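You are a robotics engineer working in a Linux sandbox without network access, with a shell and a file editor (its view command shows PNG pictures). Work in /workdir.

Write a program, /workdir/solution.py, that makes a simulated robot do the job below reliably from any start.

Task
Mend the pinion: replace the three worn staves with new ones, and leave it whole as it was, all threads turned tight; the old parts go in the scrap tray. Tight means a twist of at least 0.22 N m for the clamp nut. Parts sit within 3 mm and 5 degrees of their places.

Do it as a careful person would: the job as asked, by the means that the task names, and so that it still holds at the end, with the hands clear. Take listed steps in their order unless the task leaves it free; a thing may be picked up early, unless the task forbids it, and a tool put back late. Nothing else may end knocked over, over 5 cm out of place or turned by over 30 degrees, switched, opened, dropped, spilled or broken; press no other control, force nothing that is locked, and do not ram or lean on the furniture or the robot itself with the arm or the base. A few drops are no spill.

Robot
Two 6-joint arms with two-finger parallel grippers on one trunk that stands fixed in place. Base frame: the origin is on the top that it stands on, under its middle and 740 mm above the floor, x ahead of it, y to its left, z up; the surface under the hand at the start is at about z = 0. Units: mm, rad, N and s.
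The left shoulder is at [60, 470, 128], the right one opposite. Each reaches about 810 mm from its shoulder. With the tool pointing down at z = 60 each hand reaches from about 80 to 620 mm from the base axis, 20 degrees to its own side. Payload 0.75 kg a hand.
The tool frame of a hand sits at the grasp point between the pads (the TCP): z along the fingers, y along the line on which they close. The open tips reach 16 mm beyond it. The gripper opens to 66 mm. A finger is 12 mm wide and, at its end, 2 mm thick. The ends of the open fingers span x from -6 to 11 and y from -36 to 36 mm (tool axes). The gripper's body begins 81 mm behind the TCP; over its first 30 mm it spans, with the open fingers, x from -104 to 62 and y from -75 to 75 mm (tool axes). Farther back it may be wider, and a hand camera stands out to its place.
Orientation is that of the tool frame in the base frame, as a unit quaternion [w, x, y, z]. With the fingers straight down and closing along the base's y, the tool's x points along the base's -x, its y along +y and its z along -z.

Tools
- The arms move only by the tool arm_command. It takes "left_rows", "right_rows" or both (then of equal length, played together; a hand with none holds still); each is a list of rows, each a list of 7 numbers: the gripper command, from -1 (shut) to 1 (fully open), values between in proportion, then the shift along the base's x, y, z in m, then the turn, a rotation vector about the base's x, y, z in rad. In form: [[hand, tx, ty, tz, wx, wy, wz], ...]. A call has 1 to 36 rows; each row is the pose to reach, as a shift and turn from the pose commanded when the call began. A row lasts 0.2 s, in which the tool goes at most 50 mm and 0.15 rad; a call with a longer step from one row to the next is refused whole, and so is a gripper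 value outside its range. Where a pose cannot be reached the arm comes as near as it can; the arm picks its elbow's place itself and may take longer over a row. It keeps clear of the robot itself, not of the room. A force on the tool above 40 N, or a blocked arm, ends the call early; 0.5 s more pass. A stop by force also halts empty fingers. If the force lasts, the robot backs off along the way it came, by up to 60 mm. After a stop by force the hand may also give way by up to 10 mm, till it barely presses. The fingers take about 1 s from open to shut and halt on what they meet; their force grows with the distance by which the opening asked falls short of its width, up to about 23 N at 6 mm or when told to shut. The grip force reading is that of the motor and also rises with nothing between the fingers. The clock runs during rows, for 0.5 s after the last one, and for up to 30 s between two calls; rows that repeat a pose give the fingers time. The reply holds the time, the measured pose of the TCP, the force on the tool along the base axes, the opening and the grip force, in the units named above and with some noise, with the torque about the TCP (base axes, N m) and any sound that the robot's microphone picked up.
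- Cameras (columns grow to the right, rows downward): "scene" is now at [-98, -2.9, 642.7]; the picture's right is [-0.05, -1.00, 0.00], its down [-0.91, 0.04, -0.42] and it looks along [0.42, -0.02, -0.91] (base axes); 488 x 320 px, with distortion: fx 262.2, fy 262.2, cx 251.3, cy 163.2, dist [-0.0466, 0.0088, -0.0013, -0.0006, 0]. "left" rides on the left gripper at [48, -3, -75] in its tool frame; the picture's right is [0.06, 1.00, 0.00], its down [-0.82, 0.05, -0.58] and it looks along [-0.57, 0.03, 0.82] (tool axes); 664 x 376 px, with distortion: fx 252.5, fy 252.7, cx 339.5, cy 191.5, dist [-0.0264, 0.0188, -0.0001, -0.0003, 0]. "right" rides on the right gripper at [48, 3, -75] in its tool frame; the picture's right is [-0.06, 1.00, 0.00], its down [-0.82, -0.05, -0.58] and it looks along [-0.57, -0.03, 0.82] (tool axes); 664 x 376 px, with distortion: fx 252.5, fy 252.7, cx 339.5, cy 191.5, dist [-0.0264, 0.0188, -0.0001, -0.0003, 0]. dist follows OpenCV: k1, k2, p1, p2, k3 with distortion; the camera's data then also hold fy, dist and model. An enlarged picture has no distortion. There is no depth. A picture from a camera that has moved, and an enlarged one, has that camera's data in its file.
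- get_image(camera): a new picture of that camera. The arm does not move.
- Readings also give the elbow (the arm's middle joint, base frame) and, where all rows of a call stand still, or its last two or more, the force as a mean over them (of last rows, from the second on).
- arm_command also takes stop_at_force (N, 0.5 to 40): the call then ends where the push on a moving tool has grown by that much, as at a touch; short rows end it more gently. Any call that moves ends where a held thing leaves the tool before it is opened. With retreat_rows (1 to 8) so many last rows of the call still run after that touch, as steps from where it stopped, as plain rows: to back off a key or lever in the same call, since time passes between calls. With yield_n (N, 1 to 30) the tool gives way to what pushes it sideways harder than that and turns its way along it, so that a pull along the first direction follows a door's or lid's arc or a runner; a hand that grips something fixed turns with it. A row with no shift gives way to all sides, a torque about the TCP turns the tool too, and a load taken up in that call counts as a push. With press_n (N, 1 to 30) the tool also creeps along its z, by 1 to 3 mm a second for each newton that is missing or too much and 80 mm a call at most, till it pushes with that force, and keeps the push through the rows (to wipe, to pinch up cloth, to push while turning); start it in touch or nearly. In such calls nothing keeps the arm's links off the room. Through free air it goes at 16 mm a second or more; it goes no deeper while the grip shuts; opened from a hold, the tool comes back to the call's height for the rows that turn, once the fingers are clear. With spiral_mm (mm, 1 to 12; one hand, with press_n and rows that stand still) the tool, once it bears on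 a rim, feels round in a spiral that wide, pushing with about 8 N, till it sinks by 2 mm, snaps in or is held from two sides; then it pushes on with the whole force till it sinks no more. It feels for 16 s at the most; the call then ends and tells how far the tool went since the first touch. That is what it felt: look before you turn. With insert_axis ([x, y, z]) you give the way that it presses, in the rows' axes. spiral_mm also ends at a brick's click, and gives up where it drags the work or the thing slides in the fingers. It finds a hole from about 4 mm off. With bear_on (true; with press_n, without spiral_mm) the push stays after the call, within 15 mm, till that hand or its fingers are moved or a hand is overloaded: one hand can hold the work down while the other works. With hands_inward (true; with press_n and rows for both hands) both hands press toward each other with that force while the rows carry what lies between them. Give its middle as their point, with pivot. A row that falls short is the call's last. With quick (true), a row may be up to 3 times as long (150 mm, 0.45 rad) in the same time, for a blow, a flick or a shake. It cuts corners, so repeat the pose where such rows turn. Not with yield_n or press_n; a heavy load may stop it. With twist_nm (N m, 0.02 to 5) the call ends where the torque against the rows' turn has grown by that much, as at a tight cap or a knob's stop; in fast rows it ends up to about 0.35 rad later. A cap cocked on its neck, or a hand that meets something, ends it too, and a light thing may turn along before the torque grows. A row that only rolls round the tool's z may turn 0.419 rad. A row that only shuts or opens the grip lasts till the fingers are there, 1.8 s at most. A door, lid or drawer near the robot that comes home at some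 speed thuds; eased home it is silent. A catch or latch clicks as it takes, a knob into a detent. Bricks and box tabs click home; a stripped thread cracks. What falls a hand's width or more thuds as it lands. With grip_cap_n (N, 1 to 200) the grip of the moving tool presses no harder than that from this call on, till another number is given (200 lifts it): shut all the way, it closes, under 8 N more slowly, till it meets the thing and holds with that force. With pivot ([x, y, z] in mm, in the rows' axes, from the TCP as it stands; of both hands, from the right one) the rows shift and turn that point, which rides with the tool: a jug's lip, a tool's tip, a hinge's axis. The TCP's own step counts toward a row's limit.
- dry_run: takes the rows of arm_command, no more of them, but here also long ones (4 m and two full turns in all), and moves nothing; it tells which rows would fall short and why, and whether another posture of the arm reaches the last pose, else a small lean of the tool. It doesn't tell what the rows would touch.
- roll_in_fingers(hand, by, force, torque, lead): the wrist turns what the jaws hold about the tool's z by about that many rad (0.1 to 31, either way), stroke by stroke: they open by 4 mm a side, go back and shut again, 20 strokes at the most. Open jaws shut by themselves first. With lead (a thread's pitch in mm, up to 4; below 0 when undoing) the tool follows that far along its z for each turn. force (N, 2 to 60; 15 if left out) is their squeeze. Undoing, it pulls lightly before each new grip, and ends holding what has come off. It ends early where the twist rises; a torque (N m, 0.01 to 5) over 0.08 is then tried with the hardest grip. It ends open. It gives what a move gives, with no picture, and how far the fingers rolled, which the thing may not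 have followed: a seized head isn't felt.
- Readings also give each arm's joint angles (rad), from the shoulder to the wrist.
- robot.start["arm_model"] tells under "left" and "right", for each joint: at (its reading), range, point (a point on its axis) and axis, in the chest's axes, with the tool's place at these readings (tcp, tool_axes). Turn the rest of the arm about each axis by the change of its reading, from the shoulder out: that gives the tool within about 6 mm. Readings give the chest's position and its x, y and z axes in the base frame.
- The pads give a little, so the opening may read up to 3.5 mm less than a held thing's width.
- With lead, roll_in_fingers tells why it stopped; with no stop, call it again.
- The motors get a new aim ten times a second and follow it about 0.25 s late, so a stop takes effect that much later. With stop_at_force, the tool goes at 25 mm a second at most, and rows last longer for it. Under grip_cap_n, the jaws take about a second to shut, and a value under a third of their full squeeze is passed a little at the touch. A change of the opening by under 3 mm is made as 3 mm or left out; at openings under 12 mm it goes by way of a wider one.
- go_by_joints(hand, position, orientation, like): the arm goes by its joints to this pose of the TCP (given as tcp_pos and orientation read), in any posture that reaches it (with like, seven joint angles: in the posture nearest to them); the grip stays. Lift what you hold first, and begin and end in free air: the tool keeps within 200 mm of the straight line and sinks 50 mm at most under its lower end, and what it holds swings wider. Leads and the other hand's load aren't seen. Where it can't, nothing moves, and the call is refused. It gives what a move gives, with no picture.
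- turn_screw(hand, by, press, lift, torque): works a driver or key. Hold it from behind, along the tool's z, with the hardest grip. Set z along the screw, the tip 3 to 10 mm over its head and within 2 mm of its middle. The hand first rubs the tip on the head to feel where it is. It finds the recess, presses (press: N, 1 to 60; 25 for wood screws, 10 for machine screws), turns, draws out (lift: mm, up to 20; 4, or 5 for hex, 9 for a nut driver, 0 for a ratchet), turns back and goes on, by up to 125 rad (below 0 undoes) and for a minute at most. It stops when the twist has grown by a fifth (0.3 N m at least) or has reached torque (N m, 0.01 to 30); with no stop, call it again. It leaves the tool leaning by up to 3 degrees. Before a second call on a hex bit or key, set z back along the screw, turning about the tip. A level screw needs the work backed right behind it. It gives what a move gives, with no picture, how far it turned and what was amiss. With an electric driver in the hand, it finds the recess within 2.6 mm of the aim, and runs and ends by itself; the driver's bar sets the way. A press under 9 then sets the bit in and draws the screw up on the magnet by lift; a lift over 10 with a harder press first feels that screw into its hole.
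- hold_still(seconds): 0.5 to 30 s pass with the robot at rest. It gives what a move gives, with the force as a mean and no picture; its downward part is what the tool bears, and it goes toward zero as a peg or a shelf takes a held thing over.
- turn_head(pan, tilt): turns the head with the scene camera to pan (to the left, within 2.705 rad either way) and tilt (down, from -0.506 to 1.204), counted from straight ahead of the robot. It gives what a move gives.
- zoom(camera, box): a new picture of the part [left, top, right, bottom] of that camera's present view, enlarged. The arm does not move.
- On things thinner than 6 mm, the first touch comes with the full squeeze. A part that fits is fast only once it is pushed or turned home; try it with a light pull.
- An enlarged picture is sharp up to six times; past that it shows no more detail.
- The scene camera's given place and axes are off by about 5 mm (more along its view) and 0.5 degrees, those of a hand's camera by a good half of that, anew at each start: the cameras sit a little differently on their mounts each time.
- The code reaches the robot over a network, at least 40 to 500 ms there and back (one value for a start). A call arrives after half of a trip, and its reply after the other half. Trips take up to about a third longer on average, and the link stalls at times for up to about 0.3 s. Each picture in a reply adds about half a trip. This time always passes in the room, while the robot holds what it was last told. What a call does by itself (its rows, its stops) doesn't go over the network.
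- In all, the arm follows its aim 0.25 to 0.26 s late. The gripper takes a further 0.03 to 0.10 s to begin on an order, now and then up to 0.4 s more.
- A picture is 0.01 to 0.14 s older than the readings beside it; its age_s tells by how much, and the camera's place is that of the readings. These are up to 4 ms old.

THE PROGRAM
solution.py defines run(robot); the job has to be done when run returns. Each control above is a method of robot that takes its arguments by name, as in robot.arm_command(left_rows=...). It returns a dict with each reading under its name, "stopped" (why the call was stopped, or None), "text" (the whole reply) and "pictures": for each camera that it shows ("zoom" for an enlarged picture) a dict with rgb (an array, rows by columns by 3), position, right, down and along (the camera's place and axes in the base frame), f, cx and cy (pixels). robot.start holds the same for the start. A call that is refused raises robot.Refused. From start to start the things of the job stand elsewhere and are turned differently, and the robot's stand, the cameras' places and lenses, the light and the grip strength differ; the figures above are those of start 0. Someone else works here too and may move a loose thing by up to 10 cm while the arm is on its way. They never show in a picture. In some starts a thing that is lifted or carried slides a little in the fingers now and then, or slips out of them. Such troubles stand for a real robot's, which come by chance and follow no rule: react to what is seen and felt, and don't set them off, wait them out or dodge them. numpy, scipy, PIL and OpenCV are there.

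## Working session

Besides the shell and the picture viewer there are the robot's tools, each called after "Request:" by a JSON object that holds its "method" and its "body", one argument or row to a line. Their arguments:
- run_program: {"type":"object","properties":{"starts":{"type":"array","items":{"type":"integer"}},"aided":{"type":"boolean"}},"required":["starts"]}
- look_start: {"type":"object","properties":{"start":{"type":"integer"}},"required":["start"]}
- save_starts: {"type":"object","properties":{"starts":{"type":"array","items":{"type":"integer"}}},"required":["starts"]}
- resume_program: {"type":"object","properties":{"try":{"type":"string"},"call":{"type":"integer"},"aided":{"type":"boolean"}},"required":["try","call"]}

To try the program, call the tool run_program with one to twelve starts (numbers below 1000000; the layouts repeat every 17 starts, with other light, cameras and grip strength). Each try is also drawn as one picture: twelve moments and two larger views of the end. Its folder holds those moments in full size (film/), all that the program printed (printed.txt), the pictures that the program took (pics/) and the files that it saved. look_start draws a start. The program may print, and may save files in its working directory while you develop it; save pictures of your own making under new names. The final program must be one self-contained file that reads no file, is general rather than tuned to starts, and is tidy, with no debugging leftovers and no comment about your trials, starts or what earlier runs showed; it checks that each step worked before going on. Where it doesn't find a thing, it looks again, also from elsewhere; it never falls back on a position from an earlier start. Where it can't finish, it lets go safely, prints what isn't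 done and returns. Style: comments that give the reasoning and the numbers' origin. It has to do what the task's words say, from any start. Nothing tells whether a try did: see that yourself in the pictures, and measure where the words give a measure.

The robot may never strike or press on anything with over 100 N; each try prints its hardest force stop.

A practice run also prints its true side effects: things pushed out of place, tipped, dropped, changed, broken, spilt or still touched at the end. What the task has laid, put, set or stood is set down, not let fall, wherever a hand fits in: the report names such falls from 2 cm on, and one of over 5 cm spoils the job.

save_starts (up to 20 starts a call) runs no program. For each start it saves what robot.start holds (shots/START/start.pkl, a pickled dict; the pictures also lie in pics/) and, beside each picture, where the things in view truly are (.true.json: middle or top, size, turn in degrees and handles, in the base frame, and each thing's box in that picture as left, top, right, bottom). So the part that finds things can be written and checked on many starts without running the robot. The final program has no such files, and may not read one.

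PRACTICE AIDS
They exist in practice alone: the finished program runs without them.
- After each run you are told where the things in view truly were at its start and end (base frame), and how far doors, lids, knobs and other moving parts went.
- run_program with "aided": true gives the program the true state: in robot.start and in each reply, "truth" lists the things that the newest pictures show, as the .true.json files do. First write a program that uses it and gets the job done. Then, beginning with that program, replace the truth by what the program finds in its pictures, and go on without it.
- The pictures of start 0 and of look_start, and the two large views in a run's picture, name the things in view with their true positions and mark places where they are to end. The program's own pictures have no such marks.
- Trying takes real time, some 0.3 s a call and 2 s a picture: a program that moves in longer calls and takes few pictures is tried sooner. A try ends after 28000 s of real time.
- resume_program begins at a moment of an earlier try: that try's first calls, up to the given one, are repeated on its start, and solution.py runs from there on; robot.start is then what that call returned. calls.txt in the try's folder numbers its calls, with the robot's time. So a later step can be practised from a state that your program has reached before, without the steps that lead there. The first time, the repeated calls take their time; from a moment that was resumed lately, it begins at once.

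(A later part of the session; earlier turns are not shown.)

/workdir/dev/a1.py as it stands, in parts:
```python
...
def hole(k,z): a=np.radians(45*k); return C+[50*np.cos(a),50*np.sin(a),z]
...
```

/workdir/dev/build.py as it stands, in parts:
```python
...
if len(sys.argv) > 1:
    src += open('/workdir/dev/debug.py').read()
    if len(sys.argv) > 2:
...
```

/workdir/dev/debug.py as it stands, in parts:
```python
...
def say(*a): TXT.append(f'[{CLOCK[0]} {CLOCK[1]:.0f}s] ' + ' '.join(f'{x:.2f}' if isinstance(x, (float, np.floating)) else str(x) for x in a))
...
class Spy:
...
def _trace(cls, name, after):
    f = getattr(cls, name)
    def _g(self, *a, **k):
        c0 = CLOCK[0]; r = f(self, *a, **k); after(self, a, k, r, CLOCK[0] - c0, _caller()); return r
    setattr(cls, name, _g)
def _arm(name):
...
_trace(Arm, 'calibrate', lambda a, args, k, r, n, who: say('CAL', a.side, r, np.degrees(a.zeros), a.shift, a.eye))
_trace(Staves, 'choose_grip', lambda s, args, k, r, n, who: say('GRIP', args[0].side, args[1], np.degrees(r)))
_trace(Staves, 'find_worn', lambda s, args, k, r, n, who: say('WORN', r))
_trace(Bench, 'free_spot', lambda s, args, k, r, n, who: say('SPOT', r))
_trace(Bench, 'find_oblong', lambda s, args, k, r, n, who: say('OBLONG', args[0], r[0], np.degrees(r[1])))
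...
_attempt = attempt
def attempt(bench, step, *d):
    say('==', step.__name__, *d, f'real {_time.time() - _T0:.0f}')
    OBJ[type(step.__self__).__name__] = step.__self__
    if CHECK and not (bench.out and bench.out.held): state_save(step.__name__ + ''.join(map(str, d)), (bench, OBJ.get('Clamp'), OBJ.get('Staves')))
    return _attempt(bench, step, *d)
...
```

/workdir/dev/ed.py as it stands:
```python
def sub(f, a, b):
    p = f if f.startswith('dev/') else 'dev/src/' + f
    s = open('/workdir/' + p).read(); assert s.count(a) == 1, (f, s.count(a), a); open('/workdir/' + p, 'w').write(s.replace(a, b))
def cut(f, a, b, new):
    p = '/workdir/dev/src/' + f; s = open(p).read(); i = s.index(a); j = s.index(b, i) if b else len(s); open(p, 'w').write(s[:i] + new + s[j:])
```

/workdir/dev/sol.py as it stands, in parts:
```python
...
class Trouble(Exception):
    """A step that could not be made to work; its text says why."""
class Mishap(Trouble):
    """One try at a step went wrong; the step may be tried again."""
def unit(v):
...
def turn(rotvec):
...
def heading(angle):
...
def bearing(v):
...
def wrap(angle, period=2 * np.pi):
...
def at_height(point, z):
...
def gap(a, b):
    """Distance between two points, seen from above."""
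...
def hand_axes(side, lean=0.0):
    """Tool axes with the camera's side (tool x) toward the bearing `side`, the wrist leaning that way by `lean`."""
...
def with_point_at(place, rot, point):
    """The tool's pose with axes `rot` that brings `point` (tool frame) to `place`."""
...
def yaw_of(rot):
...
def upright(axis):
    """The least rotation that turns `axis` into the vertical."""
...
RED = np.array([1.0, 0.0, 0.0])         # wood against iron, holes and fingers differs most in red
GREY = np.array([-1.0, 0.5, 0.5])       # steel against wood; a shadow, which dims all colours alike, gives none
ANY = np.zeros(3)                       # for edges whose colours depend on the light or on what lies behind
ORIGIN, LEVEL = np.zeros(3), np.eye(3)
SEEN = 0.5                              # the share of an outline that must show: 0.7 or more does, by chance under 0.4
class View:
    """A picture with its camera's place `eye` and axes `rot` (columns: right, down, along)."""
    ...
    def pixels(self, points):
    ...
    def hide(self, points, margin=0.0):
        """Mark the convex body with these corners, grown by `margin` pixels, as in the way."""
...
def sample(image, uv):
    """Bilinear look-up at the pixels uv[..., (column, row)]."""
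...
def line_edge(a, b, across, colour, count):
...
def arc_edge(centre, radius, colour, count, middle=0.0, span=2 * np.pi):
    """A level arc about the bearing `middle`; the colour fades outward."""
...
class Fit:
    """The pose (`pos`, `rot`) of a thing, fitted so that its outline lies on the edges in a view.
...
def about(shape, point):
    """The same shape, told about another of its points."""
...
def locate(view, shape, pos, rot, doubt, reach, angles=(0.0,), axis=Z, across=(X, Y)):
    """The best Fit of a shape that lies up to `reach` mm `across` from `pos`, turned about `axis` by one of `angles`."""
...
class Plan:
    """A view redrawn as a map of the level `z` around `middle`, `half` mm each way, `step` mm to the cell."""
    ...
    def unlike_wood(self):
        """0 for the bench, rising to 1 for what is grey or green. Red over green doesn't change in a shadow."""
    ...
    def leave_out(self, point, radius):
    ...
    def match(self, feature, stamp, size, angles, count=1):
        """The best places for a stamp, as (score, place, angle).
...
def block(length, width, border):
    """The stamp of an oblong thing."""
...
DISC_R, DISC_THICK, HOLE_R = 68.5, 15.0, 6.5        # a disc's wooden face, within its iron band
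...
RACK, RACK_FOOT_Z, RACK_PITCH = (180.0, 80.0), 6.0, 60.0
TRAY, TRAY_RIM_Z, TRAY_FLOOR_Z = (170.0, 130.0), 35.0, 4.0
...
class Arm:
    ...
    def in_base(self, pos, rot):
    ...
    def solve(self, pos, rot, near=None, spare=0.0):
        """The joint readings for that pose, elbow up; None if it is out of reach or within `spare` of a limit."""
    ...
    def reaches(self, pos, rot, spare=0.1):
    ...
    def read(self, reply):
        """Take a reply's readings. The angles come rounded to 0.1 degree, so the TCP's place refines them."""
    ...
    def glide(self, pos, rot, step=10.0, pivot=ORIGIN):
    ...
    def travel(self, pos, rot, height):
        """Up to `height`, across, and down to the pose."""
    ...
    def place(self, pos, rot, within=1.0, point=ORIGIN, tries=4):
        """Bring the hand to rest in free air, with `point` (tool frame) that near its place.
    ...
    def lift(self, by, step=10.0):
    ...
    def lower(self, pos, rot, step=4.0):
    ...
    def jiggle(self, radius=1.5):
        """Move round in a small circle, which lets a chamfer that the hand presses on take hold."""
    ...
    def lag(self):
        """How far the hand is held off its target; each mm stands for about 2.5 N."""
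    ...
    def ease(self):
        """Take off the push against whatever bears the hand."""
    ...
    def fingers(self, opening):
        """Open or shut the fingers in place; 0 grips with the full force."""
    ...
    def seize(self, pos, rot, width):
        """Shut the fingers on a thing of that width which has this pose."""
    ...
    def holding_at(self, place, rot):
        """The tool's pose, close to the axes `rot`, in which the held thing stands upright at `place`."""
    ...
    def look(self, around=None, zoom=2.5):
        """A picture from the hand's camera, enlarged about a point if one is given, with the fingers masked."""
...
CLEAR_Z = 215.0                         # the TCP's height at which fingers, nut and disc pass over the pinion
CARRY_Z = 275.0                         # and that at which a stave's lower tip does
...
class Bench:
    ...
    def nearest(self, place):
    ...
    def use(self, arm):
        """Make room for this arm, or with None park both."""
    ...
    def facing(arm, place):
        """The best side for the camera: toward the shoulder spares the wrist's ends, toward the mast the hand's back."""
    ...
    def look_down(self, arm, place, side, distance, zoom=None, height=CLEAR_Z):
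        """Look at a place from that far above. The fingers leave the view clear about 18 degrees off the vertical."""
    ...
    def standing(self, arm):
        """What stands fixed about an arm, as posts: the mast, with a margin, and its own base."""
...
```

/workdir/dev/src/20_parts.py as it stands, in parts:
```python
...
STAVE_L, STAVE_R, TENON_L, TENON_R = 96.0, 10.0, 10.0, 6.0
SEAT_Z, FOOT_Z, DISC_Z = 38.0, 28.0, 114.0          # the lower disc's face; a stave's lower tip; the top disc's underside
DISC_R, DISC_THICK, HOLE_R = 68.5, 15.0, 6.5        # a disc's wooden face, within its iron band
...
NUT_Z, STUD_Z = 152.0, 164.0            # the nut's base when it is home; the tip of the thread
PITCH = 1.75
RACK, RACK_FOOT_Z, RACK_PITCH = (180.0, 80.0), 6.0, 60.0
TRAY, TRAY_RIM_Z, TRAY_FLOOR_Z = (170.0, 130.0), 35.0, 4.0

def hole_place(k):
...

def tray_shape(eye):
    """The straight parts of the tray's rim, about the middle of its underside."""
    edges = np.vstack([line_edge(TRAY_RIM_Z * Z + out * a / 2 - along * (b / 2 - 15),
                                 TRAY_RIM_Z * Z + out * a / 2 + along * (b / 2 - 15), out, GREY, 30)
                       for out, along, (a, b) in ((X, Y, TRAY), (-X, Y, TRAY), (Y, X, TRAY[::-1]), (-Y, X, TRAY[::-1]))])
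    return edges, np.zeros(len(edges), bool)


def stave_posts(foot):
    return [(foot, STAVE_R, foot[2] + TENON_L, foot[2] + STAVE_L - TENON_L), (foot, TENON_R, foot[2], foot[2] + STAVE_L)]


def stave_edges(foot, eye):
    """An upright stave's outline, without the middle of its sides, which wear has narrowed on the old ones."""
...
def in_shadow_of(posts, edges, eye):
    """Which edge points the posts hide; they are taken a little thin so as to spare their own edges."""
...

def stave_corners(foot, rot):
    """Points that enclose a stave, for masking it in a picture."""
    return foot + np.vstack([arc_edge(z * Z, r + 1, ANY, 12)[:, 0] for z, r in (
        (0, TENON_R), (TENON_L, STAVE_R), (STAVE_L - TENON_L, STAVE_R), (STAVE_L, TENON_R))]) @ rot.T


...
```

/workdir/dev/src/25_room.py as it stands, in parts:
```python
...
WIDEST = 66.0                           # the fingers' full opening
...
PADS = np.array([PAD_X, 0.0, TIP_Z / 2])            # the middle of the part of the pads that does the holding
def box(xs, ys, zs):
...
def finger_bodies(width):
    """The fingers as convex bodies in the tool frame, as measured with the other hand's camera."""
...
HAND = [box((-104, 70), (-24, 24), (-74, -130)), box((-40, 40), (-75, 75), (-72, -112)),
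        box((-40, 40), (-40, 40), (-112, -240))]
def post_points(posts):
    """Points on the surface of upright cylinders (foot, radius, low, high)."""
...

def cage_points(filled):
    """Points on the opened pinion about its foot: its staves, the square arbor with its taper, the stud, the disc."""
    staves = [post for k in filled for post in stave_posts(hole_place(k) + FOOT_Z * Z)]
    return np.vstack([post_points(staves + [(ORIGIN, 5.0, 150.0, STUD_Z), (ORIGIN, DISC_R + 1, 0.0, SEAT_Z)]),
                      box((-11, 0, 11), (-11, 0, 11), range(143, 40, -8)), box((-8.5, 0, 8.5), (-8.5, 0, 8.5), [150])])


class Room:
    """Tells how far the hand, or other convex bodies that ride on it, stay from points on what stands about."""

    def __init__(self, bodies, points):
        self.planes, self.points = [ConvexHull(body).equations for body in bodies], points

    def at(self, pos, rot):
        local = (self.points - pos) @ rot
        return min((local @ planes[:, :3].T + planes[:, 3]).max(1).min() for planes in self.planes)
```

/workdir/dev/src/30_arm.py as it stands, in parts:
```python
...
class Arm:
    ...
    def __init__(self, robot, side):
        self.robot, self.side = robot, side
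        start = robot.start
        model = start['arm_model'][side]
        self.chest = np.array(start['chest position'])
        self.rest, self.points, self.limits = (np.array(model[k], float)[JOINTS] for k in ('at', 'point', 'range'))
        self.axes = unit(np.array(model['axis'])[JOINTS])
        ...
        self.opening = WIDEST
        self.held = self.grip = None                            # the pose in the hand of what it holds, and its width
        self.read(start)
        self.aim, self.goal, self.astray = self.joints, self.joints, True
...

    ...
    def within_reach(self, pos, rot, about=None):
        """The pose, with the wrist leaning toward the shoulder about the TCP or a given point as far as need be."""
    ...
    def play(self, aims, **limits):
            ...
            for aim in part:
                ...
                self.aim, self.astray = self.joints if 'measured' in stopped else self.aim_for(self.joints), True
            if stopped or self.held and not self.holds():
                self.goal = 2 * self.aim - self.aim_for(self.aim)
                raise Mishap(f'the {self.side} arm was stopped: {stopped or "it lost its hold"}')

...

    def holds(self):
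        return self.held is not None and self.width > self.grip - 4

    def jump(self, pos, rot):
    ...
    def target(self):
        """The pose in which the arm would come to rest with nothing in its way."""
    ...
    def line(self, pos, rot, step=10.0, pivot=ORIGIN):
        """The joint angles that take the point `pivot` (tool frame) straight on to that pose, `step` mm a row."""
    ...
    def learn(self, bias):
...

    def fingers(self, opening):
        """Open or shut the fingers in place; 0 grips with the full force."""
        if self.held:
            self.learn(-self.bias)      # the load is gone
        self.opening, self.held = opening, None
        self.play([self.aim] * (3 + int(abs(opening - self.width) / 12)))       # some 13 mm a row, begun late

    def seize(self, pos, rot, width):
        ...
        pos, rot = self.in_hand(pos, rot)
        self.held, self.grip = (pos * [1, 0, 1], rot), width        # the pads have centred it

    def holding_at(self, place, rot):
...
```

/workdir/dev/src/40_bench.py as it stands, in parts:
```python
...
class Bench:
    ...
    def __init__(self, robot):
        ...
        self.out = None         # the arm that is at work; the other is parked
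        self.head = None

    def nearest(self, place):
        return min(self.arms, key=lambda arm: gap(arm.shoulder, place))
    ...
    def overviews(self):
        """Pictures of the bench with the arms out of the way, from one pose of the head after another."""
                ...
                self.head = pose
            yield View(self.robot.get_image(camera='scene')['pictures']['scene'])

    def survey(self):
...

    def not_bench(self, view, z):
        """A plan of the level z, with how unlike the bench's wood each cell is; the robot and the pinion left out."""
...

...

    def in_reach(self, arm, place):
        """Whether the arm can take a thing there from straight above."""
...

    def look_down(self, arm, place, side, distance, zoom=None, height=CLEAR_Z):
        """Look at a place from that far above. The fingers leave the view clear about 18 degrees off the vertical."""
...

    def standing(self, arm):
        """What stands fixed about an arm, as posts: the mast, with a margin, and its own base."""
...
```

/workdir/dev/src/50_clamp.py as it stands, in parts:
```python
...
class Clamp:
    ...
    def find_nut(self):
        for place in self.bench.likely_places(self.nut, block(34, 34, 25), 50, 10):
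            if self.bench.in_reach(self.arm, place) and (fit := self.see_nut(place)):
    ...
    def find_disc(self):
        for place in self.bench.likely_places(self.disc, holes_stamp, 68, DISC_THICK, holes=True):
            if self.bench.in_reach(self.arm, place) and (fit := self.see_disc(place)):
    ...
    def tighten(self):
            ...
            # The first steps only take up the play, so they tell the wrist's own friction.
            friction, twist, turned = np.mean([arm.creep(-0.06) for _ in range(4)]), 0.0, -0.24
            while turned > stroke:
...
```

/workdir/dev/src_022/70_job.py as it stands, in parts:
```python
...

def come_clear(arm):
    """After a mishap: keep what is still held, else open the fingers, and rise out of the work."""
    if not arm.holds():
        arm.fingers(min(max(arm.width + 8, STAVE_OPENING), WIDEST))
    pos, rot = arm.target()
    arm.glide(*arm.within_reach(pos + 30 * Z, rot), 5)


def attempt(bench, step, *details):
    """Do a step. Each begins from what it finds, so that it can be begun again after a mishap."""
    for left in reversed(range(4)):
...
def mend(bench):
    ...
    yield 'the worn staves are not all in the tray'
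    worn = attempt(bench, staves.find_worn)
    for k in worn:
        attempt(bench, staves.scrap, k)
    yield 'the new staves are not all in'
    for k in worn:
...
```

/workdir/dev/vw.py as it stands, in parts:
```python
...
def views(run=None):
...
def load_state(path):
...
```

```bash
cd /workdir; cp -r dev/src dev/src_029; python3 - <<'EOF'
import sys; sys.path.insert(0,'dev')
from ed import *
# ---- parts
cut('20_parts.py','def stave_corners',None,'''def middle_shape(eye):
    """One stave about its middle."""
    return about(stave_shape, STAVE_L / 2 * Z)(eye)
''')
sub('20_parts.py','''RACK, RACK_FOOT_Z, RACK_PITCH = (180.0, 80.0), 6.0, 60.0
''','''RACK, RACK_BAR = (180.0, 80.0), (180.0, 44.0)       # its foot, and the bar on that which has the holes
RACK_TOP_Z, RACK_PITCH = 16.0, 60.0
''')
cut('20_parts.py','def tray_shape','def stave_posts','''def oblong_edges(size, z, colour, corner=0.0):
    """The sides of a level oblong, but for that much at each corner; the colour fades outward."""
    return np.vstack([line_edge(z * Z + out * a / 2 - along * (b / 2 - corner),
                                z * Z + out * a / 2 + along * (b / 2 - corner), out, colour, 30)
                      for out, along, (a, b) in ((X, Y, size), (-X, Y, size), (Y, X, size[::-1]), (-Y, X, size[::-1]))])


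def tray_shape(eye):
    """The straight parts of the tray's rim, about the middle of its underside."""
    edges = oblong_edges(TRAY, TRAY_RIM_Z, GREY, 15)
    return edges, np.zeros(len(edges), bool)


''')
cut('25_room.py','def cage_points','class Room','')
EOF
cat > dev/src/60_staves.py <<'EOF'


# ---------------------------------------------------------------------------------------------------------------
# The staves

STAVE_HOLD = 79.0                       # the pads' height above its lower tip; any lower and they meet its neighbours
STAVE_WIDTH, STAVE_OPENING = 18.4, 26.0             # the opening as read with a stave, and that to get round one
HOVER = 25.0                            # a stave is lined up this far above its seat
STANDING = [3, 3, 2, 0.01, 0.01, 0.001]             # the doubt about a stave that stands in a hole,
FALLEN = [4, 4, 5, 0.15, 0.15, 0.15]                # and about one that has left the fingers
STEEPEST = -1.15                        # a stave gripped with more lean than this can't be stood in the rack


def stave_grip(foot, axes, side, lean):
    """The hand's pose on a stave that has this lower tip and these axes; `side` and `lean` count in the stave's."""
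    return with_point_at(foot + STAVE_HOLD * axes[:, 2], axes @ hand_axes(side, lean), PADS)


def lean_on(axis):
    """The hand's lean on a stave whose axis points that way in the tool frame."""
    return np.arctan2(-axis[0], -axis[2])


def hide_posts(view, posts, pos, rot):
    for foot, radius, low, high in posts:
        view.hide(pos + np.vstack([arc_edge(at_height(foot, z), radius + 1, ANY, 12)[:, 0]
                                   for z in (low, high)]) @ rot.T, 2)


class Stand:
    """Something with holes for staves. `filled` holds the numbers of those that are taken.

    In its own frame, `feet` are the places of the staves' lower tips, `edges` is its outline, `posts` are what else
    on it hides things, and `body` are points on its surface.
    """

    def __init__(self, name, feet, edges, posts, body):
        self.name, self.feet, self.edges, self.posts, self.body = name, feet, edges, posts, body
        self.filled = set(range(len(feet)))
        self.pos = self.rot = None

    def foot(self, k, fit=None):
        return (fit or self).pos + (fit or self).rot @ self.feet[k]

    def staves(self, without=None):
        return [post for k in self.filled - {without} for post in stave_posts(self.feet[k])]

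    def points(self, without=None):
        if self.pos is None:
            return np.zeros((0, 3))
        return self.pos + np.vstack([self.body] + [post_points([post]) for post in self.staves(without)]) @ self.rot.T

    def shape(self, eye):
        edges = np.vstack([self.edges] + [stave_edges(foot, eye) if k in self.filled else
                                          arc_edge(foot + TENON_L * Z, HOLE_R - 0.1, -RED, 40)
                                          for k, foot in enumerate(self.feet)])
        return edges, in_shadow_of(self.posts + self.staves(), edges, eye)

    def see(self, view):
        fit = Fit(view, self.shape, self.pos, self.rot, [3, 3, 3, 0.01, 0.01, 0.02], 4)
        if fit.share < SEEN:
            raise Mishap(f'the {self.name} does not look as it should')
        return fit


def open_pinion(pos, rot):
    """The lower disc on its plate, with the square arbor, its taper and the stud."""
    body = np.vstack([post_points([(ORIGIN, 5.0, 150.0, STUD_Z), (ORIGIN, DISC_R + 1, 0.0, SEAT_Z)]),
                      box((-11, 0, 11), (-11, 0, 11), range(143, 40, -8)), box((-8.5, 0, 8.5), (-8.5, 0, 8.5), [150])])
    stand = Stand('opened pinion', [hole_place(k) + FOOT_Z * Z for k in range(8)],
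                  arc_edge(SEAT_Z * Z, DISC_R, RED, 160), [(ORIGIN, 14.0, 0.0, 150.0), (ORIGIN, 5.0, 0.0, STUD_Z)], body)
    stand.pos, stand.rot = pos, rot
    return stand


def stave_rack():
    edges = oblong_edges(RACK_BAR, RACK_TOP_Z, ANY)
    return Stand('rack', [slot * RACK_PITCH * X + (RACK_TOP_Z - TENON_L) * Z for slot in (-1, 0, 1)], edges, [],
                 edges[:, 0])


class Staves:
    """Carries the worn staves from the opened pinion to the tray, and new ones from the rack to the pinion."""

    def __init__(self, bench):
        self.bench = bench
        self.cage, self.rack = open_pinion(bench.centre, bench.axes), stave_rack()
        self.tray, self.scrapped = None, 0
        self.loose = None       # where the stave that is under way was last known to be

    def find_worn(self):
        """The three greyest staves, by red over blue on their tops, which no shadow changes."""
        centre = self.bench.centre
        arm = self.bench.nearest(centre)
        for side in self.bench.facing(arm, centre) + np.array([0, 1.0, -1.0]):
            view = self.bench.look_down(arm, centre + DISC_Z * Z, side, 190, 1.5)
            fit, warmth = self.cage.see(view), []
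            for k in range(8):
                colours = view.colours(arc_edge(self.cage.foot(k, fit) + (STAVE_L - TENON_L) * Z, 8, ANY, 24)[:, 0])
                warmth.append(np.median(np.log(colours[:, 0] / colours[:, 2])) if len(colours) > 8 else np.nan)
            if np.isfinite(warmth).all() and np.argmax(np.diff(np.sort(warmth))) == 2:
                return sorted(int(k) for k in np.argsort(warmth)[:3])
        raise Trouble('three worn staves could not be told from the others')

    # Gripping

    def best_grip(self, arm, grips, points):
        """Of the (cost, pose) for a stave the best: with room for the hand, in reach and cheap. None if none will do."""
        room = Room(HAND + finger_bodies(STAVE_OPENING) + finger_bodies(2 * STAVE_R),
                    np.vstack([points, post_points(self.bench.standing(arm))]))
        best, most = None, -np.inf
        for cost, (pos, rot) in sorted(grips, key=lambda grip: grip[0]):
            if 2.5 - cost < most:       # more room than 2.5 mm is worth nothing
                break
            worth = min(room.at(pos, rot), 2.5) - cost
            if worth > max(most, -0.5 - cost) and arm.reaches(pos, rot):
                joints = arm.solve(pos + (HOVER + 10) * Z, rot, spare=0.1)
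                # With its elbow bent under 0.8 rad the arm sets the hand less surely.
                if joints is not None and (worth := worth - 6 * max(0.0, 0.8 - joints[2])) > most:
                    best, most = (pos, rot), worth
        return best

    def grip_in_cage(self, arm, k, leans=np.arange(-10, 7) * 0.05):
        """The fingers close along the ring, give or take 25 degrees, with the camera outside it."""
        foot = self.cage.foot(k)
        return self.best_grip(arm, [(abs(skew) + 2.5 * abs(lean),
                                     stave_grip(foot, LEVEL, bearing(foot - self.cage.pos) + skew, lean))
                                    for skew in np.arange(-4, 5) * 0.1 for lean in leans], self.cage.points(k))

    def grip_in_rack(self, arm, k, lean, changes=(0.0,)):
        """From any side, with that lean or at a cost with another."""
        foot = self.rack.foot(k)
        return self.best_grip(arm, [(0.5 * abs(skew) + 20 * abs(change),
                                     stave_grip(foot, LEVEL, self.bench.facing(arm, foot) + skew, lean + change))
                                    for skew in np.arange(-12, 13) * 0.25 for change in changes],
                              np.vstack([self.rack.points(k), self.cage.points()]))

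    def take(self, arm, grip, foot, axes=LEVEL, doubt=STANDING):
        """Grip the stave that is at about that pose, and lift it clear."""
        if grip is None:
            raise Mishap(f'the {arm.side} hand finds no room at a stave')
        pos, rot = grip
        up = unit(Z - rot[2, 1] * rot[:, 1])        # the fingers must come in along their own faces
        arm.opening = STAVE_OPENING
        self.bench.use(arm).travel(pos + 35 * up, rot, CLEAR_Z)
        fit = locate(arm.look(foot + 70 * axes[:, 2], 2), stave_shape, foot, axes, doubt, 8)
        if fit.share < SEEN:
            raise Mishap('the stave was not seen')
        pos = pos + fit.pos - foot + (fit.rot - axes)[:, 2] * STAVE_HOLD
        arm.place(pos + 32 * up, rot, point=PADS)
        arm.lower(pos, rot)
        arm.seize(fit.pos, fit.rot, STAVE_WIDTH)

    def draw(self, arm, stand, k, grip):
        """Take a stave out of its hole."""
        self.take(arm, grip, stand.foot(k))
        stand.filled.discard(k)
        self.loose = stand.foot(k)
        arm.lift(HOVER, 3)

    @staticmethod
    def see_held(arm, view):
        """Find how the stave lies in the hand, and mask it in the view."""
        arm.see_held(view, stave_shape)
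        hide_posts(view, stave_posts(ORIGIN), *arm.in_base(*arm.held))

    # Putting down

    def insert(self, arm, stand, k, rot):
        """Stand the held stave in a hole, with the hand's axes about `rot`."""
        arm.travel(*arm.holding_at(stand.foot(k) + (HOVER + 10) * Z, rot), CARRY_Z)     # 10 in case it has slid
        view, lean = arm.look(stand.foot(k) + 60 * Z, 1.7), lean_on(arm.held[1][:, 2])
        self.see_held(arm, view)
        if abs(lean_on(arm.held[1][:, 2]) - lean) > 0.1:
            raise Mishap('the stave has swivelled in the fingers, which calls for another approach')
        self.loose = foot = stand.foot(k, stand.see(view))
        arm.place(*arm.holding_at(foot + (TENON_L + 7) * Z, rot), 0.7, arm.held[0], 6)
        for height in (3, -4):
            arm.glide(*arm.holding_at(foot + height * Z, rot), 2.5)
            if arm.lag()[2] > 3.5 - min(height, 0):
                arm.jiggle()
            if arm.lag()[2] > 4.5 - min(height, 0):
                raise Mishap(f'the stave does not go into its hole in the {stand.name}')
        arm.ease()
        arm.fingers(STAVE_OPENING)
        arm.lift(35, 5)
        fit = locate(arm.look(foot + 70 * Z, 2), stave_shape, foot, LEVEL, [3, 3, 4, 0.05, 0.05, 0.001], 6)
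        if fit.share < SEEN or np.linalg.norm(fit.pos - foot) > 4.5:
            raise Mishap(f'the stave does not stand in its hole in the {stand.name}')
        stand.filled.add(k)
        self.loose = None

    def laying(self, arm, middle, side):
        """The poses that lay the held stave down along `side`, or None if the hand has no room for them.

        With the stave's tip on the floor the hand sinks in an arc about that, and the stave swivels between the pads
        until its middle is 10 mm from lying.
        """
        length, lean = np.linalg.norm(arm.held[0] - PADS), lean_on(arm.held[1][:, 2])
        tip, tilt = middle - heading(side) * 46 + 3 * Z, np.clip(-lean, 0.4, 1.45)
        poses = [with_point_at(tip + length * (np.cos(a) * Z + np.sin(a) * heading(side)), hand_axes(side, b), PADS)
                 for a, b in np.linspace((tilt, lean + tilt), (max(tilt, 1.22), 0.15), 5)]
        room = Room(HAND, post_points(self.bench.standing(arm) + [(self.cage.pos, 85.0, 0.0, 170.0)]))
        return poses if all(arm.reaches(*pose) and room.at(*pose) > 10 for pose in poses) else None

    def lay(self, arm, poses):
        pos, rot = poses[0]
        arm.travel(pos + 45 * Z, rot, 200)
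        self.loose = at_height(poses[2][0], 0)
        for pose in poses:
            arm.glide(*pose, 5)
        arm.fingers(32)
        arm.lift(50)

    # A stave that has left the fingers

    def see_fallen(self, place, side):
        """Look about a place for a stave in any attitude, other than those in their holes or in the tray."""
        arm, floor = self.bench.nearest(place), SEAT_Z if gap(place, self.cage.pos) < DISC_R else 8.0
        arm.opening = WIDEST
        view = self.bench.look_down(arm, at_height(place, floor + 25), self.bench.facing(arm, place) + side, 230, 1.4)
        return self.fallen_in(view, at_height(place, floor))

    def fallen_in(self, view, place):
        for stand in (self.cage, self.rack):
            if stand.pos is not None:
                hide_posts(view, stand.posts + stand.staves(), stand.pos, stand.rot)
        if self.tray:
            view.hide(self.tray[0] + oblong_edges(TRAY, TRAY_RIM_Z, ANY)[:, 0] @ turn(self.tray[1] * Z).T)
        fits = [locate(view, middle_shape, place + (STAVE_L / 2 * np.cos(tilt) + 6 * np.sin(tilt)) * Z, turn(tilt * Y),
                       FALLEN, 56, np.arange(count) * span / count)
                for tilt, count, span in ((0.0, 1, 0.0), (0.3, 10, 2 * np.pi), (0.6, 20, 2 * np.pi),
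                                          (1.0, 28, 2 * np.pi), (np.pi / 2, 20, np.pi))]
        return max(fits, key=lambda fit: fit.count)
EOF
python3 - <<'EOF'
import sys; sys.path.insert(0,'/workdir/dev')
from ed import *
EOF
python3 dev/build.py
cat > dev/t9.py <<'EOF'
import sys, time; sys.path.insert(0,'dev')
from vw import *
class B: pass
ims=[]
for s in (0,1,2,4,9,14,16,7):
    V=[v for v in views(f'runs/029_start{s}') if v.tag=='drop']
    txt=open(f'runs/029_start{s}/say.txt').read().split('\n')
    drops=[l for l in txt if 'DROP' in l]
    cal=[v for v in views(f'runs/029_start{s}') if v.tag=='see_cage'][0].d['fit']
    T0=pickle.load(open(f'shots/{s}/start.pkl','rb'))
    for v,l in zip(V,drops):
        where=np.array(l.split('[')[2].split(']')[0].split(),float)
        b=B(); b.centre=cal[0]; b.axes=cal[1]; st=Staves(b)
        tr=v.d['truth']
        c=[np.array(t['centre']) for t in tr if 'stave' in t['name'] and 'rack' not in t['name']]
        true_c=np.array([round((cal[0][0]-145)/50)*50+145, round((cal[0][1]-40)/50)*50+40,0]); off=at_height(cal[0],0)-true_c
        # the lost one: nearest to where, unless others; mask all the rest
        ts=[t for t in tr if 'stave' in t['name'] and 'rack' not in t['name']]
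        def inhole(t):
            p=np.array(t['centre'])+off
            return t['tilt']<3 and (abs(p[2]-76)<1 or abs(p[2]-54)<1) and gap(p,where)>12
        lost=[t for t in ts if not inhole(t)]
        lost=min(lost,key=lambda t:gap(np.array(t['centre'])+off,where)) if lost else None
        st.cage.filled={k for k in range(8) if any(inhole(t) and gap(np.array(t['centre'])+off,st.cage.foot(k))<5 for t in ts)}
        for t in ts:
            if t is not lost and t['tilt']<3: hide_posts(v,stave_posts(np.array(t['centre'])+off-48*Z),ORIGIN,LEVEL)
        floor=SEAT_Z if gap(where,cal[0])<DISC_R else 8
        t0=time.time(); f=st.fallen_in(v,at_height(where,floor))
        print(s,v.d['call'],'true',None if lost is None else ((np.array(lost['centre'])+off).round(0),lost['tilt'],round(gap(np.array(lost['centre'])+off,where))),'fit',f.pos.round(0),round(np.degrees(np.arccos(f.rot[2,2]))),f'share {f.share:.2f} n {f.count} t {time.time()-t0:.1f}')
EOF
python3 dev/t9.py
```

```text
0 163 true (array([192.,  94.,  76.]), 0, 0) fit [212. 110.  77.] 36 share 0.66 n 74 t 1.1
0 179 true (array([227.,   8.,  76.]), 0, 2) fit [236.  13.  84.] 18 share 0.74 n 74 t 1.1
0 209 true (array([273., 230.,  64.]), 0, 19) fit [271. 231.  61.] 1 share 0.83 n 93 t 1.1
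0 228 true (array([337., 276.,  19.]), 105, 45) fit [336. 276.  16.] 79 share 0.75 n 80 t 1.1
0 245 true (array([295., 337.,  54.]), 0, 2) fit [290. 336.  57.] 0 share 0.79 n 89 t 1.1
1 173 true (array([245., 112.,  15.]), 98, 72) fit [246.  54.  86.] 19 share 0.60 n 67 t 1.1
1 189 true (array([269., -64.,  86.]), 0, 21) fit [281. -63.  88.] 19 share 0.70 n 74 t 1.1
1 208 true (array([187., -29.,  86.]), 0, 20) fit [178. -28.  86.] 15 share 0.54 n 61 t 1.1
1 225 true (array([364., 167.,  54.]), 0, 4) fit [365. 165.  52.] 0 share 0.89 n 100 t 1.1
1 245 true (array([381., 224.,  54.]), 0, 7) fit [383. 222.  54.] 0 share 0.85 n 95 t 1.2
1 265 true (array([399., 282.,  54.]), 0, 9) fit [402. 280.  55.] 0 share 0.84 n 94 t 1.2
2 187 true (array([147.,  89.,  76.]), 0, 1) fit [157. 108.  74.] 29 share 0.80 n 86 t 1.3
2 203 true (array([179., -15.,  86.]), 0, 17) fit [178. -16.  87.] 0 share 0.79 n 89 t 1.3
2 218 true (array([97., 39., 76.]), 0, 1) fit [95. 36. 85.] 1 share 0.88 n 73 t 1.3
2 235 true (array([137., 218.,  54.]), 0, 4) fit [136. 217.  54.] 0 share 0.79 n 89 t 1.4
2 254 true (array([129., 278.,  54.]), 0, 5) fit [127. 277.  54.] 0 share 0.82 n 92 t 1.3
4 171 true (array([239.,  84.,  76.]), 0, 0) fit [250.  97.  79.] 34 share 0.60 n 67 t 1.2
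4 187 true (array([189.,  34.,  76.]), 0, 0) fit [188.  32.  82.] 0 share 0.73 n 56 t 1.3
4 205 true (array([274.,  -1.,  76.]), 0, 1) fit [266. -42.  84.] 16 share 0.60 n 65 t 1.2
4 226 true (array([417., 174.,  64.]), 0, 24) fit [419. 170.  63.] 0 share 0.83 n 93 t 1.2
4 244 true (array([400., 214.,  54.]), 0, 7) fit [401. 212.  55.] 0 share 0.82 n 92 t 1.2
4 263 true (array([369., 265.,  54.]), 0, 6) fit [371. 263.  54.] 0 share 0.68 n 76 t 1.2
9 181 true (array([ 426., -109.,   10.]), 90, 113) fit [ 345. -100.   64.] 60 share 0.63 n 67 t 1.1
9 199 true (array([263.,   2.,  77.]), 20, 15) fit [235. -49.  36.] 84 share 0.58 n 61 t 1.1
9 228 true (array([177., 204.,  64.]), 0, 24) fit [175. 201.  61.] 1 share 0.82 n 92 t 1.1
9 246 true (array([177., 204.,  64.]), 0, 46) fit [175. 200.  61.] 1 share 0.84 n 94 t 1.1
9 265 true (array([233., 294.,  54.]), 0, 4) fit [230. 292.  54.] 0 share 0.80 n 90 t 1.1
14 184 true (array([342.,  10.,  76.]), 0, 1) fit [331. -30.  86.] 18 share 0.57 n 62 t 1.1
14 202 true (array([211., 162.,  54.]), 0, 2) fit [211. 162.  54.] 0 share 0.78 n 87 t 1.1
14 220 true (array([209., 240.,  64.]), 0, 24) fit [210. 240.  62.] 0 share 0.75 n 84 t 1.1
14 237 true (array([228., 281.,  54.]), 0, 2) fit [228. 281.  52.] 0 share 0.82 n 92 t 1.1
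16 166 true (array([ 320., -111.,   86.]), 0, 17) fit [ 331. -112.   88.] 19 share 0.81 n 83 t 1.1
16 181 true (array([246., -61.,  76.]), 0, 1) fit [236. -65.  88.] 17 share 0.65 n 70 t 1.1
16 208 true (array([203., 170.,  54.]), 0, 5) fit [205. 171.  55.] 0 share 0.83 n 93 t 1.2
16 226 true (array([183., 250.,  64.]), 0, 24) fit [186. 250.  63.] 0 share 0.82 n 92 t 1.2
16 244 true (array([170., 305.,  64.]), 0, 27) fit [175. 306.  61.] 1 share 0.77 n 86 t 1.2
7 168 true (array([193.,  76.,  86.]), 1, 22) fit [204. 123.  70.] 57 share 0.62 n 66 t 1.2
7 183 true (array([193.,  76.,  86.]), 1, 76) fit [200. -28.  42.] 75 share 0.76 n 81 t 1.1
7 209 true (array([193., 208.,  54.]), 0, 3) fit [192. 208.  54.] 0 share 0.79 n 89 t 1.1
7 227 true (array([159., 258.,  54.]), 0, 1) fit [156. 257.  56.] 0 share 0.76 n 85 t 1.1
7 246 true (array([108., 180.,  10.]), 90, 126) fit [ 69. 252.  32.] 63 share 0.67 n 71 t 1.1
```

```bash
cd /workdir
python3 - <<'EOF'
import sys; sys.path.insert(0,'dev')
from ed import *
# ---- arm
sub('30_arm.py','''        self.held = self.grip = None                            # the pose in the hand of what it holds, and its width
''','''        self.held = self.left_at = None                         # the pose in the hand of what it holds; where it left it
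''')
sub('30_arm.py','''            if stopped or self.held and not self.holds():
''','''            if stopped or self.held and self.empty():
''')
sub('30_arm.py','''    def holds(self):
        return self.held is not None and self.width > self.grip - 4
''','''    def empty(self):
        """Whether the fingers have shut on nothing. The thinnest that they hold, a tenon, reads 10 mm."""
        return self.width < 6
''')
sub('30_arm.py','''            self.learn(-self.bias)      # the load is gone
''','''            self.learn(-self.bias)      # the load is gone
            self.left_at = self.in_base(*self.held)[0]
''')
sub('30_arm.py','''        self.held, self.grip = (pos * [1, 0, 1], rot), width        # the pads have centred it
''','''        self.held = pos * [1, 0, 1], rot        # the pads have centred it
''')
sub('30_arm.py','''    def fingers(self, opening):
''','''    def wait(self, seconds):
        self.read(self.robot.hold_still(seconds=seconds))

    def fingers(self, opening):
''')
# ---- bench
sub('40_bench.py','''        self.head = None

''','''        self.head = self.first = None       # the head's pose, and the picture of the bench as it was at first

''')
sub('40_bench.py','''            yield View(self.robot.get_image(camera='scene')['pictures']['scene'])
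''','''            view = View(self.robot.get_image(camera='scene')['pictures']['scene'])
            self.first = self.first or view
            yield view
''')
cut('40_bench.py','    def not_bench','    def in_reach','''    def plan(self, view, z):
        """A plan of the bench at the level z, with the robot and the pinion left out."""
        plan = Plan(view, (300, 0), (380, 480), z, 3.0)
        for place, radius in [(self.centre, 95), (ORIGIN, 70)] + [(arm.shoulder, 100) for arm in self.arms]:
            plan.leave_out(place, radius)
        return plan

    def changes(self, plan):
        """From 0 to 1, how much each cell of a plan has changed since the job began."""
        uv = self.first.pixels(plan.points)
        change = np.abs(np.log(sample(self.first.soft, uv)) - plan.logs).max(2)
        return np.clip((change - 0.1) / 0.15, 0, 1) * sample(self.first.clear, uv)      # grain stays under 0.1

    def find_oblong(self, name, size, z):
        """The rough place and yaw of the rack or the tray, told by the size of its patch on the wood."""
        for view in self.overviews():
            plan = self.plan(view, z)
            score, place, yaw = plan.match(plan.unlike_wood(), block(*size, 22), 135, np.radians(np.arange(0, 180, 5)))[0]
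            if score > 0.42:
                return at_height(place, 0), yaw
        raise Trouble(f'the {name} was not found')

    def likely_places(self, last, feature, stamp, size, z, taken=()):
        """Where a loose thing may be: where it was last, then what looks like it in the scene camera.

        feature(plan) is what the stamp is matched with; `taken` are the (place, radius) of other things.
        """
        yield last
        tried = []
        for view in self.overviews():
            plan = self.plan(view, z)
            for place, radius in taken:
                plan.leave_out(place, radius)
            found = plan.match(feature(plan), stamp, size, np.radians(np.arange(0, 180, 7.5)), 6)
            for score, place, _ in sorted(found, key=lambda match: gap(match[1], last) / 1000 - match[0])[:3]:
                if score > 0.2 and all(gap(place, other) > 15 for other in tried):
                    tried.append(place)
                    yield at_height(place, 0)

    def free_spots(self, radius, taken=()):
        """Bare places on the bench for a thing of that radius, the roomiest and nearest to the pinion first."""
        plan = self.plan(next(self.overviews()), 0)
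        for place, size in [(self.centre, 105), *taken]:
            plan.leave_out(place, size)
        things = np.maximum(plan.unlike_wood(), self.changes(plan)) > 0.35
        bare = plan.known & ~ndimage.binary_opening(things, np.ones((3, 3)))        # seams and grain are thin
        room = ndimage.distance_transform_edt(np.pad(bare, 1))[1:-1, 1:-1] * plan.step - radius
        places, room = plan.points[::3, ::3].reshape(-1, 3), room[::3, ::3].ravel()
        worth = np.minimum(room, 50) - 0.1 * np.linalg.norm(places - self.centre, axis=1)
        # Only the bench between the arms' bases is known to be level with them.
        return [places[i] for i in np.argsort(-worth)
                if room[i] > 10 and places[i, 0] > 60 and abs(places[i, 1]) < 420 and gap(places[i], ORIGIN) > 170 and
                all(gap(places[i], arm.shoulder) > 200 for arm in self.arms)]

    def free_spot(self, arm, radius, taken=()):
        for place in self.free_spots(radius, taken):
            if self.in_reach(arm, place + 150 * Z):
                return place
        raise Trouble('there is no free place on the bench')

''')
cut('40_bench.py','    def look_down','    def standing','''    def look_down(self, arm, place, side, distance, zoom=None, height=CLEAR_Z, lean=0.0):
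        """Look at a place from that far above. The fingers leave the view clear about 18 degrees off their line."""
        rot = hand_axes(side, lean)
        pos = place - rot @ (arm.eye * [1, 0, 1] + distance * np.array([-0.32, 0, 1]))
        self.use(arm).travel(*arm.within_reach(pos, rot, place), height)
        return arm.look(place, zoom) if zoom else arm.look()

''')
sub('50_clamp.py','self.bench.likely_places(self.nut, block(34, 34, 25), 50, 10)','self.bench.likely_places(self.nut, self.bench.changes, block(34, 34, 25), 50, 10)')
sub('50_clamp.py','self.bench.likely_places(self.disc, holes_stamp, 68, DISC_THICK, holes=True)','self.bench.likely_places(self.disc, Plan.dark_spots, holes_stamp, 68, DISC_THICK)')
# ---- staves
sub('60_staves.py','''        self.tray, self.scrapped = None, 0
        self.loose = None       # where the stave that is under way was last known to be
''','''        self.tray, self.sound, self.scrapped = None, None, 0        # its place and yaw; the holes with good staves
        self.carrier = None     # while a stave is under way, the arm that holds it or held it last
''')
sub('60_staves.py','''                return sorted(int(k) for k in np.argsort(warmth)[:3])
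''','''                self.sound = set(np.argsort(warmth)[3:].tolist())
                return
''')
sub('60_staves.py','''        """The three greyest staves, by red over blue on their tops, which no shadow changes."""''','''        """The worn staves are the three greyest, by red over blue on their tops, which no shadow changes."""''')
sub('60_staves.py','''        arm.seize(fit.pos, fit.rot, STAVE_WIDTH)

''','''        arm.seize(fit.pos, fit.rot, STAVE_WIDTH)
        self.carrier = arm

''')
sub('60_staves.py','''        self.loose = stand.foot(k)
''','')
sub('60_staves.py','''        self.loose = foot = stand.foot''','''        foot = stand.foot''')
sub('60_staves.py','''        self.loose = None

''','''        self.carrier = None

''')
sub('60_staves.py','''        self.loose = at_height(poses[2][0], 0)
''','')
sub('60_staves.py','''    def lay(self, arm, poses):
''','''    @staticmethod
    def lay(arm, poses):
''')
cut('60_staves.py','    # A stave that has left the fingers',None,'''    # A stave that has left the fingers

    def see_fallen(self, place):
        return None

    def find_fallen(self):
        """The middle and the axis of the stave that is under way; None if it is nowhere to be seen."""
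        taken = [(self.tray[0], 75)] if self.tray else []
        for place in self.bench.likely_places(self.carrier.left_at, self.bench.changes, block(88, 18, 14), 65, 10, taken):
            if found := self.see_fallen(place):
                return found
        return None

    def grip_fallen(self, arm, middle, axis, lean):
        """Near either end, with as little slant and as near to that lean as the things about it allow."""
        grips = []
        for up in (axis, -axis):
            for side in bearing(up) + np.arange(24) * np.pi / 12:
                for own in np.arange(-15, 4) * 0.1:
                    pos, rot = stave_grip(middle - STAVE_L / 2 * up, upright(up).T, side, own)
                    slant, housing = np.arccos(-rot[2, 2]), pos[2] + np.min(HAND[0] @ rot[2])
                    # Close to the bench both fingertips must be level, and the housing above what else lies there.
                    if slant < 0.75 and up[2] > -0.3 and housing > 38 and (pos[2] > 25 or abs(rot[2, 1]) < 0.1):
                        grips.append((slant + 2 * abs(own - lean), (pos, rot)))
        return self.best_grip(arm, grips, np.vstack([self.cage.points(), self.rack.points()]))

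    def pick_up(self, arm, lean, middle, axis):
        """Take up a fallen stave, with this arm if it can. One that has dropped into a hole is left there."""
        for stand in (self.cage, self.rack):
            for k in stand.empty():
                if abs(axis[2]) > 0.99 and np.linalg.norm(middle - stand.foot(k) - STAVE_L / 2 * Z) < 6:
                    stand.filled.add(k)
                    self.carrier = None
                    return
        for helper in sorted(self.bench.arms, key=lambda other: other is not arm):
            if grip := self.grip_fallen(helper, middle, axis, lean):
                up = axis * np.sign((grip[0] - middle) @ axis)
                self.take(helper, grip, middle - STAVE_L / 2 * up, upright(up).T, FALLEN)
                helper.lift(HOVER, 3)
                return
        raise Trouble('neither hand can get at a stave that has fallen')

    def hand_to(self, arm):
        """If the wrong hand has the stave, or has it too steeply, lay it on the bench for this arm to take anew."""
        if self.carrier is arm and lean_on(arm.held[1][:, 2]) > STEEPEST:
            return
        for spot in self.bench.free_spots(55):
            side = self.bench.facing(arm, spot)
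            if arm.reaches(spot + 40 * Z + 30 * heading(side), hand_axes(side, 0.55)):
                if poses := self.laying(self.carrier, spot, side) or self.laying(self.carrier, spot, side + np.pi):
                    self.lay(self.bench.use(self.carrier), poses)
                    raise Mishap('the stave had to be laid down')
        raise Trouble('there is no place to pass a stave from hand to hand')

    # Out

    def see_tray(self, arm):
        """Check that the tray is where it was, and find its exact place."""
        place, yaw = self.tray
        side = self.bench.facing(arm, place)        # from this far, all four sides of it show beyond the fingers
        view = self.bench.look_down(arm, place + TRAY_RIM_Z * Z - 45 * heading(side), side, 380, height=CARRY_Z)
        if arm.held:
            self.see_held(arm, view)
        fit = locate(view, tray_shape, place, turn(yaw * Z), [4, 4, 2, 0.01, 0.01, 0.1], 15, np.radians([-5, 0, 5]))
        if fit.share < 0.75:            # two of its four sides can be met by chance
            self.tray = None
            raise Mishap('the tray is not where it was')
        self.tray = fit.pos, yaw_of(fit.rot)

    def into_tray(self, arm):
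        """The poses for laying the held stave in the next of three lanes, which all run one way if they can."""
        (place, yaw), ways = self.tray, []
        # The wrist leans toward the robot rather than toward whatever stands behind the tray.
        for quarter in sorted(range(4), key=lambda i: np.cos(yaw + i * np.pi / 2) + 0.6 * (i % 2)):
            across = 45 * heading(yaw) if quarter % 2 else 31 * heading(yaw + np.pi / 2)
            ways.append([self.laying(arm, place + lane * across + TRAY_FLOOR_Z * Z, yaw + quarter * np.pi / 2)
                         for lane in (-1, 1, 0)])
        lanes = min(ways, key=lambda lanes: lanes.count(None))
        if lanes.count(None) == 3:
            raise Trouble('the hand finds no room over the tray')
        return lanes[self.scrapped] or next(poses for poses in lanes if poses)

    def scrap(self):
        """Bring one more worn stave into the tray."""
        self.tray = self.tray or self.bench.find_oblong('tray', TRAY, 28)
        arm = self.bench.nearest(self.tray[0])
        if self.carrier and not self.carrier.held:
            if found := self.find_fallen():
                self.pick_up(arm, 0.0, *found)
            elif gap(self.carrier.left_at, self.tray[0]) < 170:     # let go by the tray and nowhere outside it
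                self.carrier, self.scrapped = None, self.scrapped + 1
                return
            else:
                raise Trouble('a worn stave has slipped from the fingers and was not found')
        if not self.carrier:
            k = min(self.cage.filled - self.sound)
            self.draw(arm, self.cage, k, self.grip_in_cage(arm, k))
        self.hand_to(arm)
        self.see_tray(arm)
        self.lay(arm, self.into_tray(arm))
        self.see_tray(arm)              # held to the last and let go inside it, the stave can be nowhere else
        self.carrier, self.scrapped = None, self.scrapped + 1

    # In

    def find_rack(self):
        """Its yaw is kept near the last one, so that its holes keep their numbers."""
        self.rack.pos, yaw = self.bench.find_oblong('rack', RACK, 10)
        self.rack.rot = turn(wrap(yaw - yaw_of(self.rack.rot), np.pi) * Z) @ self.rack.rot

    def see_rack(self, arm):
        rack = self.rack
        side = self.bench.facing(arm, rack.pos)
        side += wrap(yaw_of(rack.rot) + np.pi / 2 - side, np.pi)        # its length across the picture
        view = self.bench.look_down(arm, rack.pos + 50 * Z - 20 * heading(side), side, 260, 1.5,
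                                    CARRY_Z if arm.held else CLEAR_Z)
        if arm.held:
            self.see_held(arm, view)
        fit = locate(view, rack.shape, rack.pos, rack.rot, [3, 3, 3, 0.01, 0.01, 0.1], 20, np.radians([-5, 0, 5]))
        if fit.share < 0.68:            # shifted by one hole, over half of it would still fit
            rack.pos = None
            raise Mishap('the rack is not where it was')
        rack.pos, rack.rot = fit.pos, fit.rot

    def renew(self, count):
        """Bring the number of staves in the pinion up to `count`."""
        if self.rack.pos is None:
            self.find_rack()
        arm, k = self.bench.nearest(self.rack.pos), min(self.cage.empty())
        if not (grip := self.grip_in_cage(arm, k)):
            raise Trouble(f'the {arm.side} hand finds no room at a hole')
        lean = lean_on(grip[1][2])
        if self.carrier and not self.carrier.held:
            if not (found := self.find_fallen()):
                raise Trouble('a new stave has slipped from the fingers and was not found')
            self.pick_up(arm, lean, *found)
            if len(self.cage.filled) == count:
                return
        if not self.carrier:
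            self.see_rack(arm)
            slot = min(self.rack.filled)
            self.draw(arm, self.rack, slot, self.grip_in_rack(arm, slot, lean, np.arange(-4, 5) * 0.05))
        self.hand_to(arm)
        lean = lean_on(arm.held[1][:, 2])
        if grip := self.grip_in_cage(arm, k, lean + np.array([-0.04, 0, 0.04])):
            self.insert(arm, self.cage, k, grip[1])
            return
        self.see_rack(arm)
        for slot in self.rack.empty():
            if grip := self.grip_in_rack(arm, slot, lean):
                self.insert(arm, self.rack, slot, grip[1])
                raise Mishap('the stave had to be stood in the rack for a better grip')
        raise Trouble('a new stave is held so that it can be stood nowhere')
''')
sub('60_staves.py','''        self.pos = self.rot = None
''','''        self.pos, self.rot = None, LEVEL

    def empty(self):
        return [] if self.pos is None else sorted(set(range(len(self.feet))) - self.filled)
''')
# ---- job
cut('70_job.py','def come_clear','def attempt','''def come_clear(arm):
    """After a mishap: keep what is still held, else open the fingers, and rise out of the work."""
    arm.wait(1.0)                       # time for the fingers to shut, and for what has fallen to come to rest
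    if not arm.held or arm.empty():
        arm.fingers(min(max(arm.width + 8, STAVE_OPENING), WIDEST))
    pos, rot = arm.target()
    arm.glide(*arm.within_reach(pos + 30 * Z, rot), 5)


''')
sub('70_job.py','range(4)','range(8)')
sub('70_job.py','''    worn = attempt(bench, staves.find_worn)
    for k in worn:
        attempt(bench, staves.scrap, k)
''','''    attempt(bench, staves.find_worn)
    for _ in range(3):
        attempt(bench, staves.scrap)
''')
sub('70_job.py','''    for k in worn:
        attempt(bench, staves.renew, k)
''','''    for count in (6, 7, 8):
        attempt(bench, staves.renew, count)
''')
sub('dev/debug.py','''_trace(Staves, 'choose_grip', lambda s, args, k, r, n, who: say('GRIP', args[0].side, args[1], np.degrees(r)))
_trace(Staves, 'find_worn', lambda s, args, k, r, n, who: say('WORN', r))
''','''_trace(Staves, 'best_grip', lambda s, args, k, r, n, who: say('GRIP', who.split('<')[0], args[0].side, *(['None'] if r is None else [r[0], 'side', np.degrees(yaw_of(r[1])), 'lean', np.degrees(lean_on(r[1][2]))])))
''')
sub('dev/debug.py','''    setattr(cls, name, _g)''','''    _g.__name__ = name
    setattr(cls, name, _g)''')
EOF
python3 dev/build.py; cat > dev/t8.py <<'EOF'
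import sys, time; sys.path.insert(0,'dev')
from vw import *
b,c,s=load_state(glob.glob('runs/029_start2/state__g_*')[0])
L,R=b.arms
for a in b.arms: a.zeros*=0; a.shift*=0
for n in range(17):
    T=pickle.load(open(f'shots/{n}/start.pkl','rb'))
    import json
    tr=json.load(open(glob.glob(f'shots/{n}/pics/*scene.true.json')[0]))
    tr=tr if isinstance(tr,list) else list(tr.values())[0]
    g=lambda name:[t for t in tr if t['name']==name][0]
    b.centre=at_height(g('clamp nut')['centre'],0); b.axes=LEVEL
    st=Staves(b); st.rack.pos=at_height(g('stave rack')['centre'],0); st.rack.rot=turn(np.radians(g('stave rack')['yaw']+180)*Z)
    out=[]
    for k in range(3):
        st.rack.filled={0,1,2}-{k}
        for lean in (-1.0,-1.15):
            gr=st.grip_in_rack(L,k,lean); out.append('--' if gr is None else f'{np.degrees(yaw_of(gr[1])):.0f}')
    t=time.time(); gr=st.grip_fallen(L,st.rack.pos+[-70,-60,10],X,0.)
    print(n,st.rack.pos[:2],*out,'|',None if gr is None else (gr[0].round(0),np.degrees(lean_on(gr[1][2])).round(0)),f'{time.time()-t:.1f}s')
EOF
python3 dev/t8.py
```

```text
Traceback (most recent call last):
  File "/workdir/dev/t8.py", line 12, in <module>
    b.centre=at_height(g('clamp nut')['centre'],0); b.axes=LEVEL
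                       ~^^^^^^^^^^^^^
  File "/workdir/dev/t8.py", line 11, in <lambda>
    g=lambda name:[t for t in tr if t['name']==name][0]
                              ^^
TypeError: 'float' object is not iterable
```

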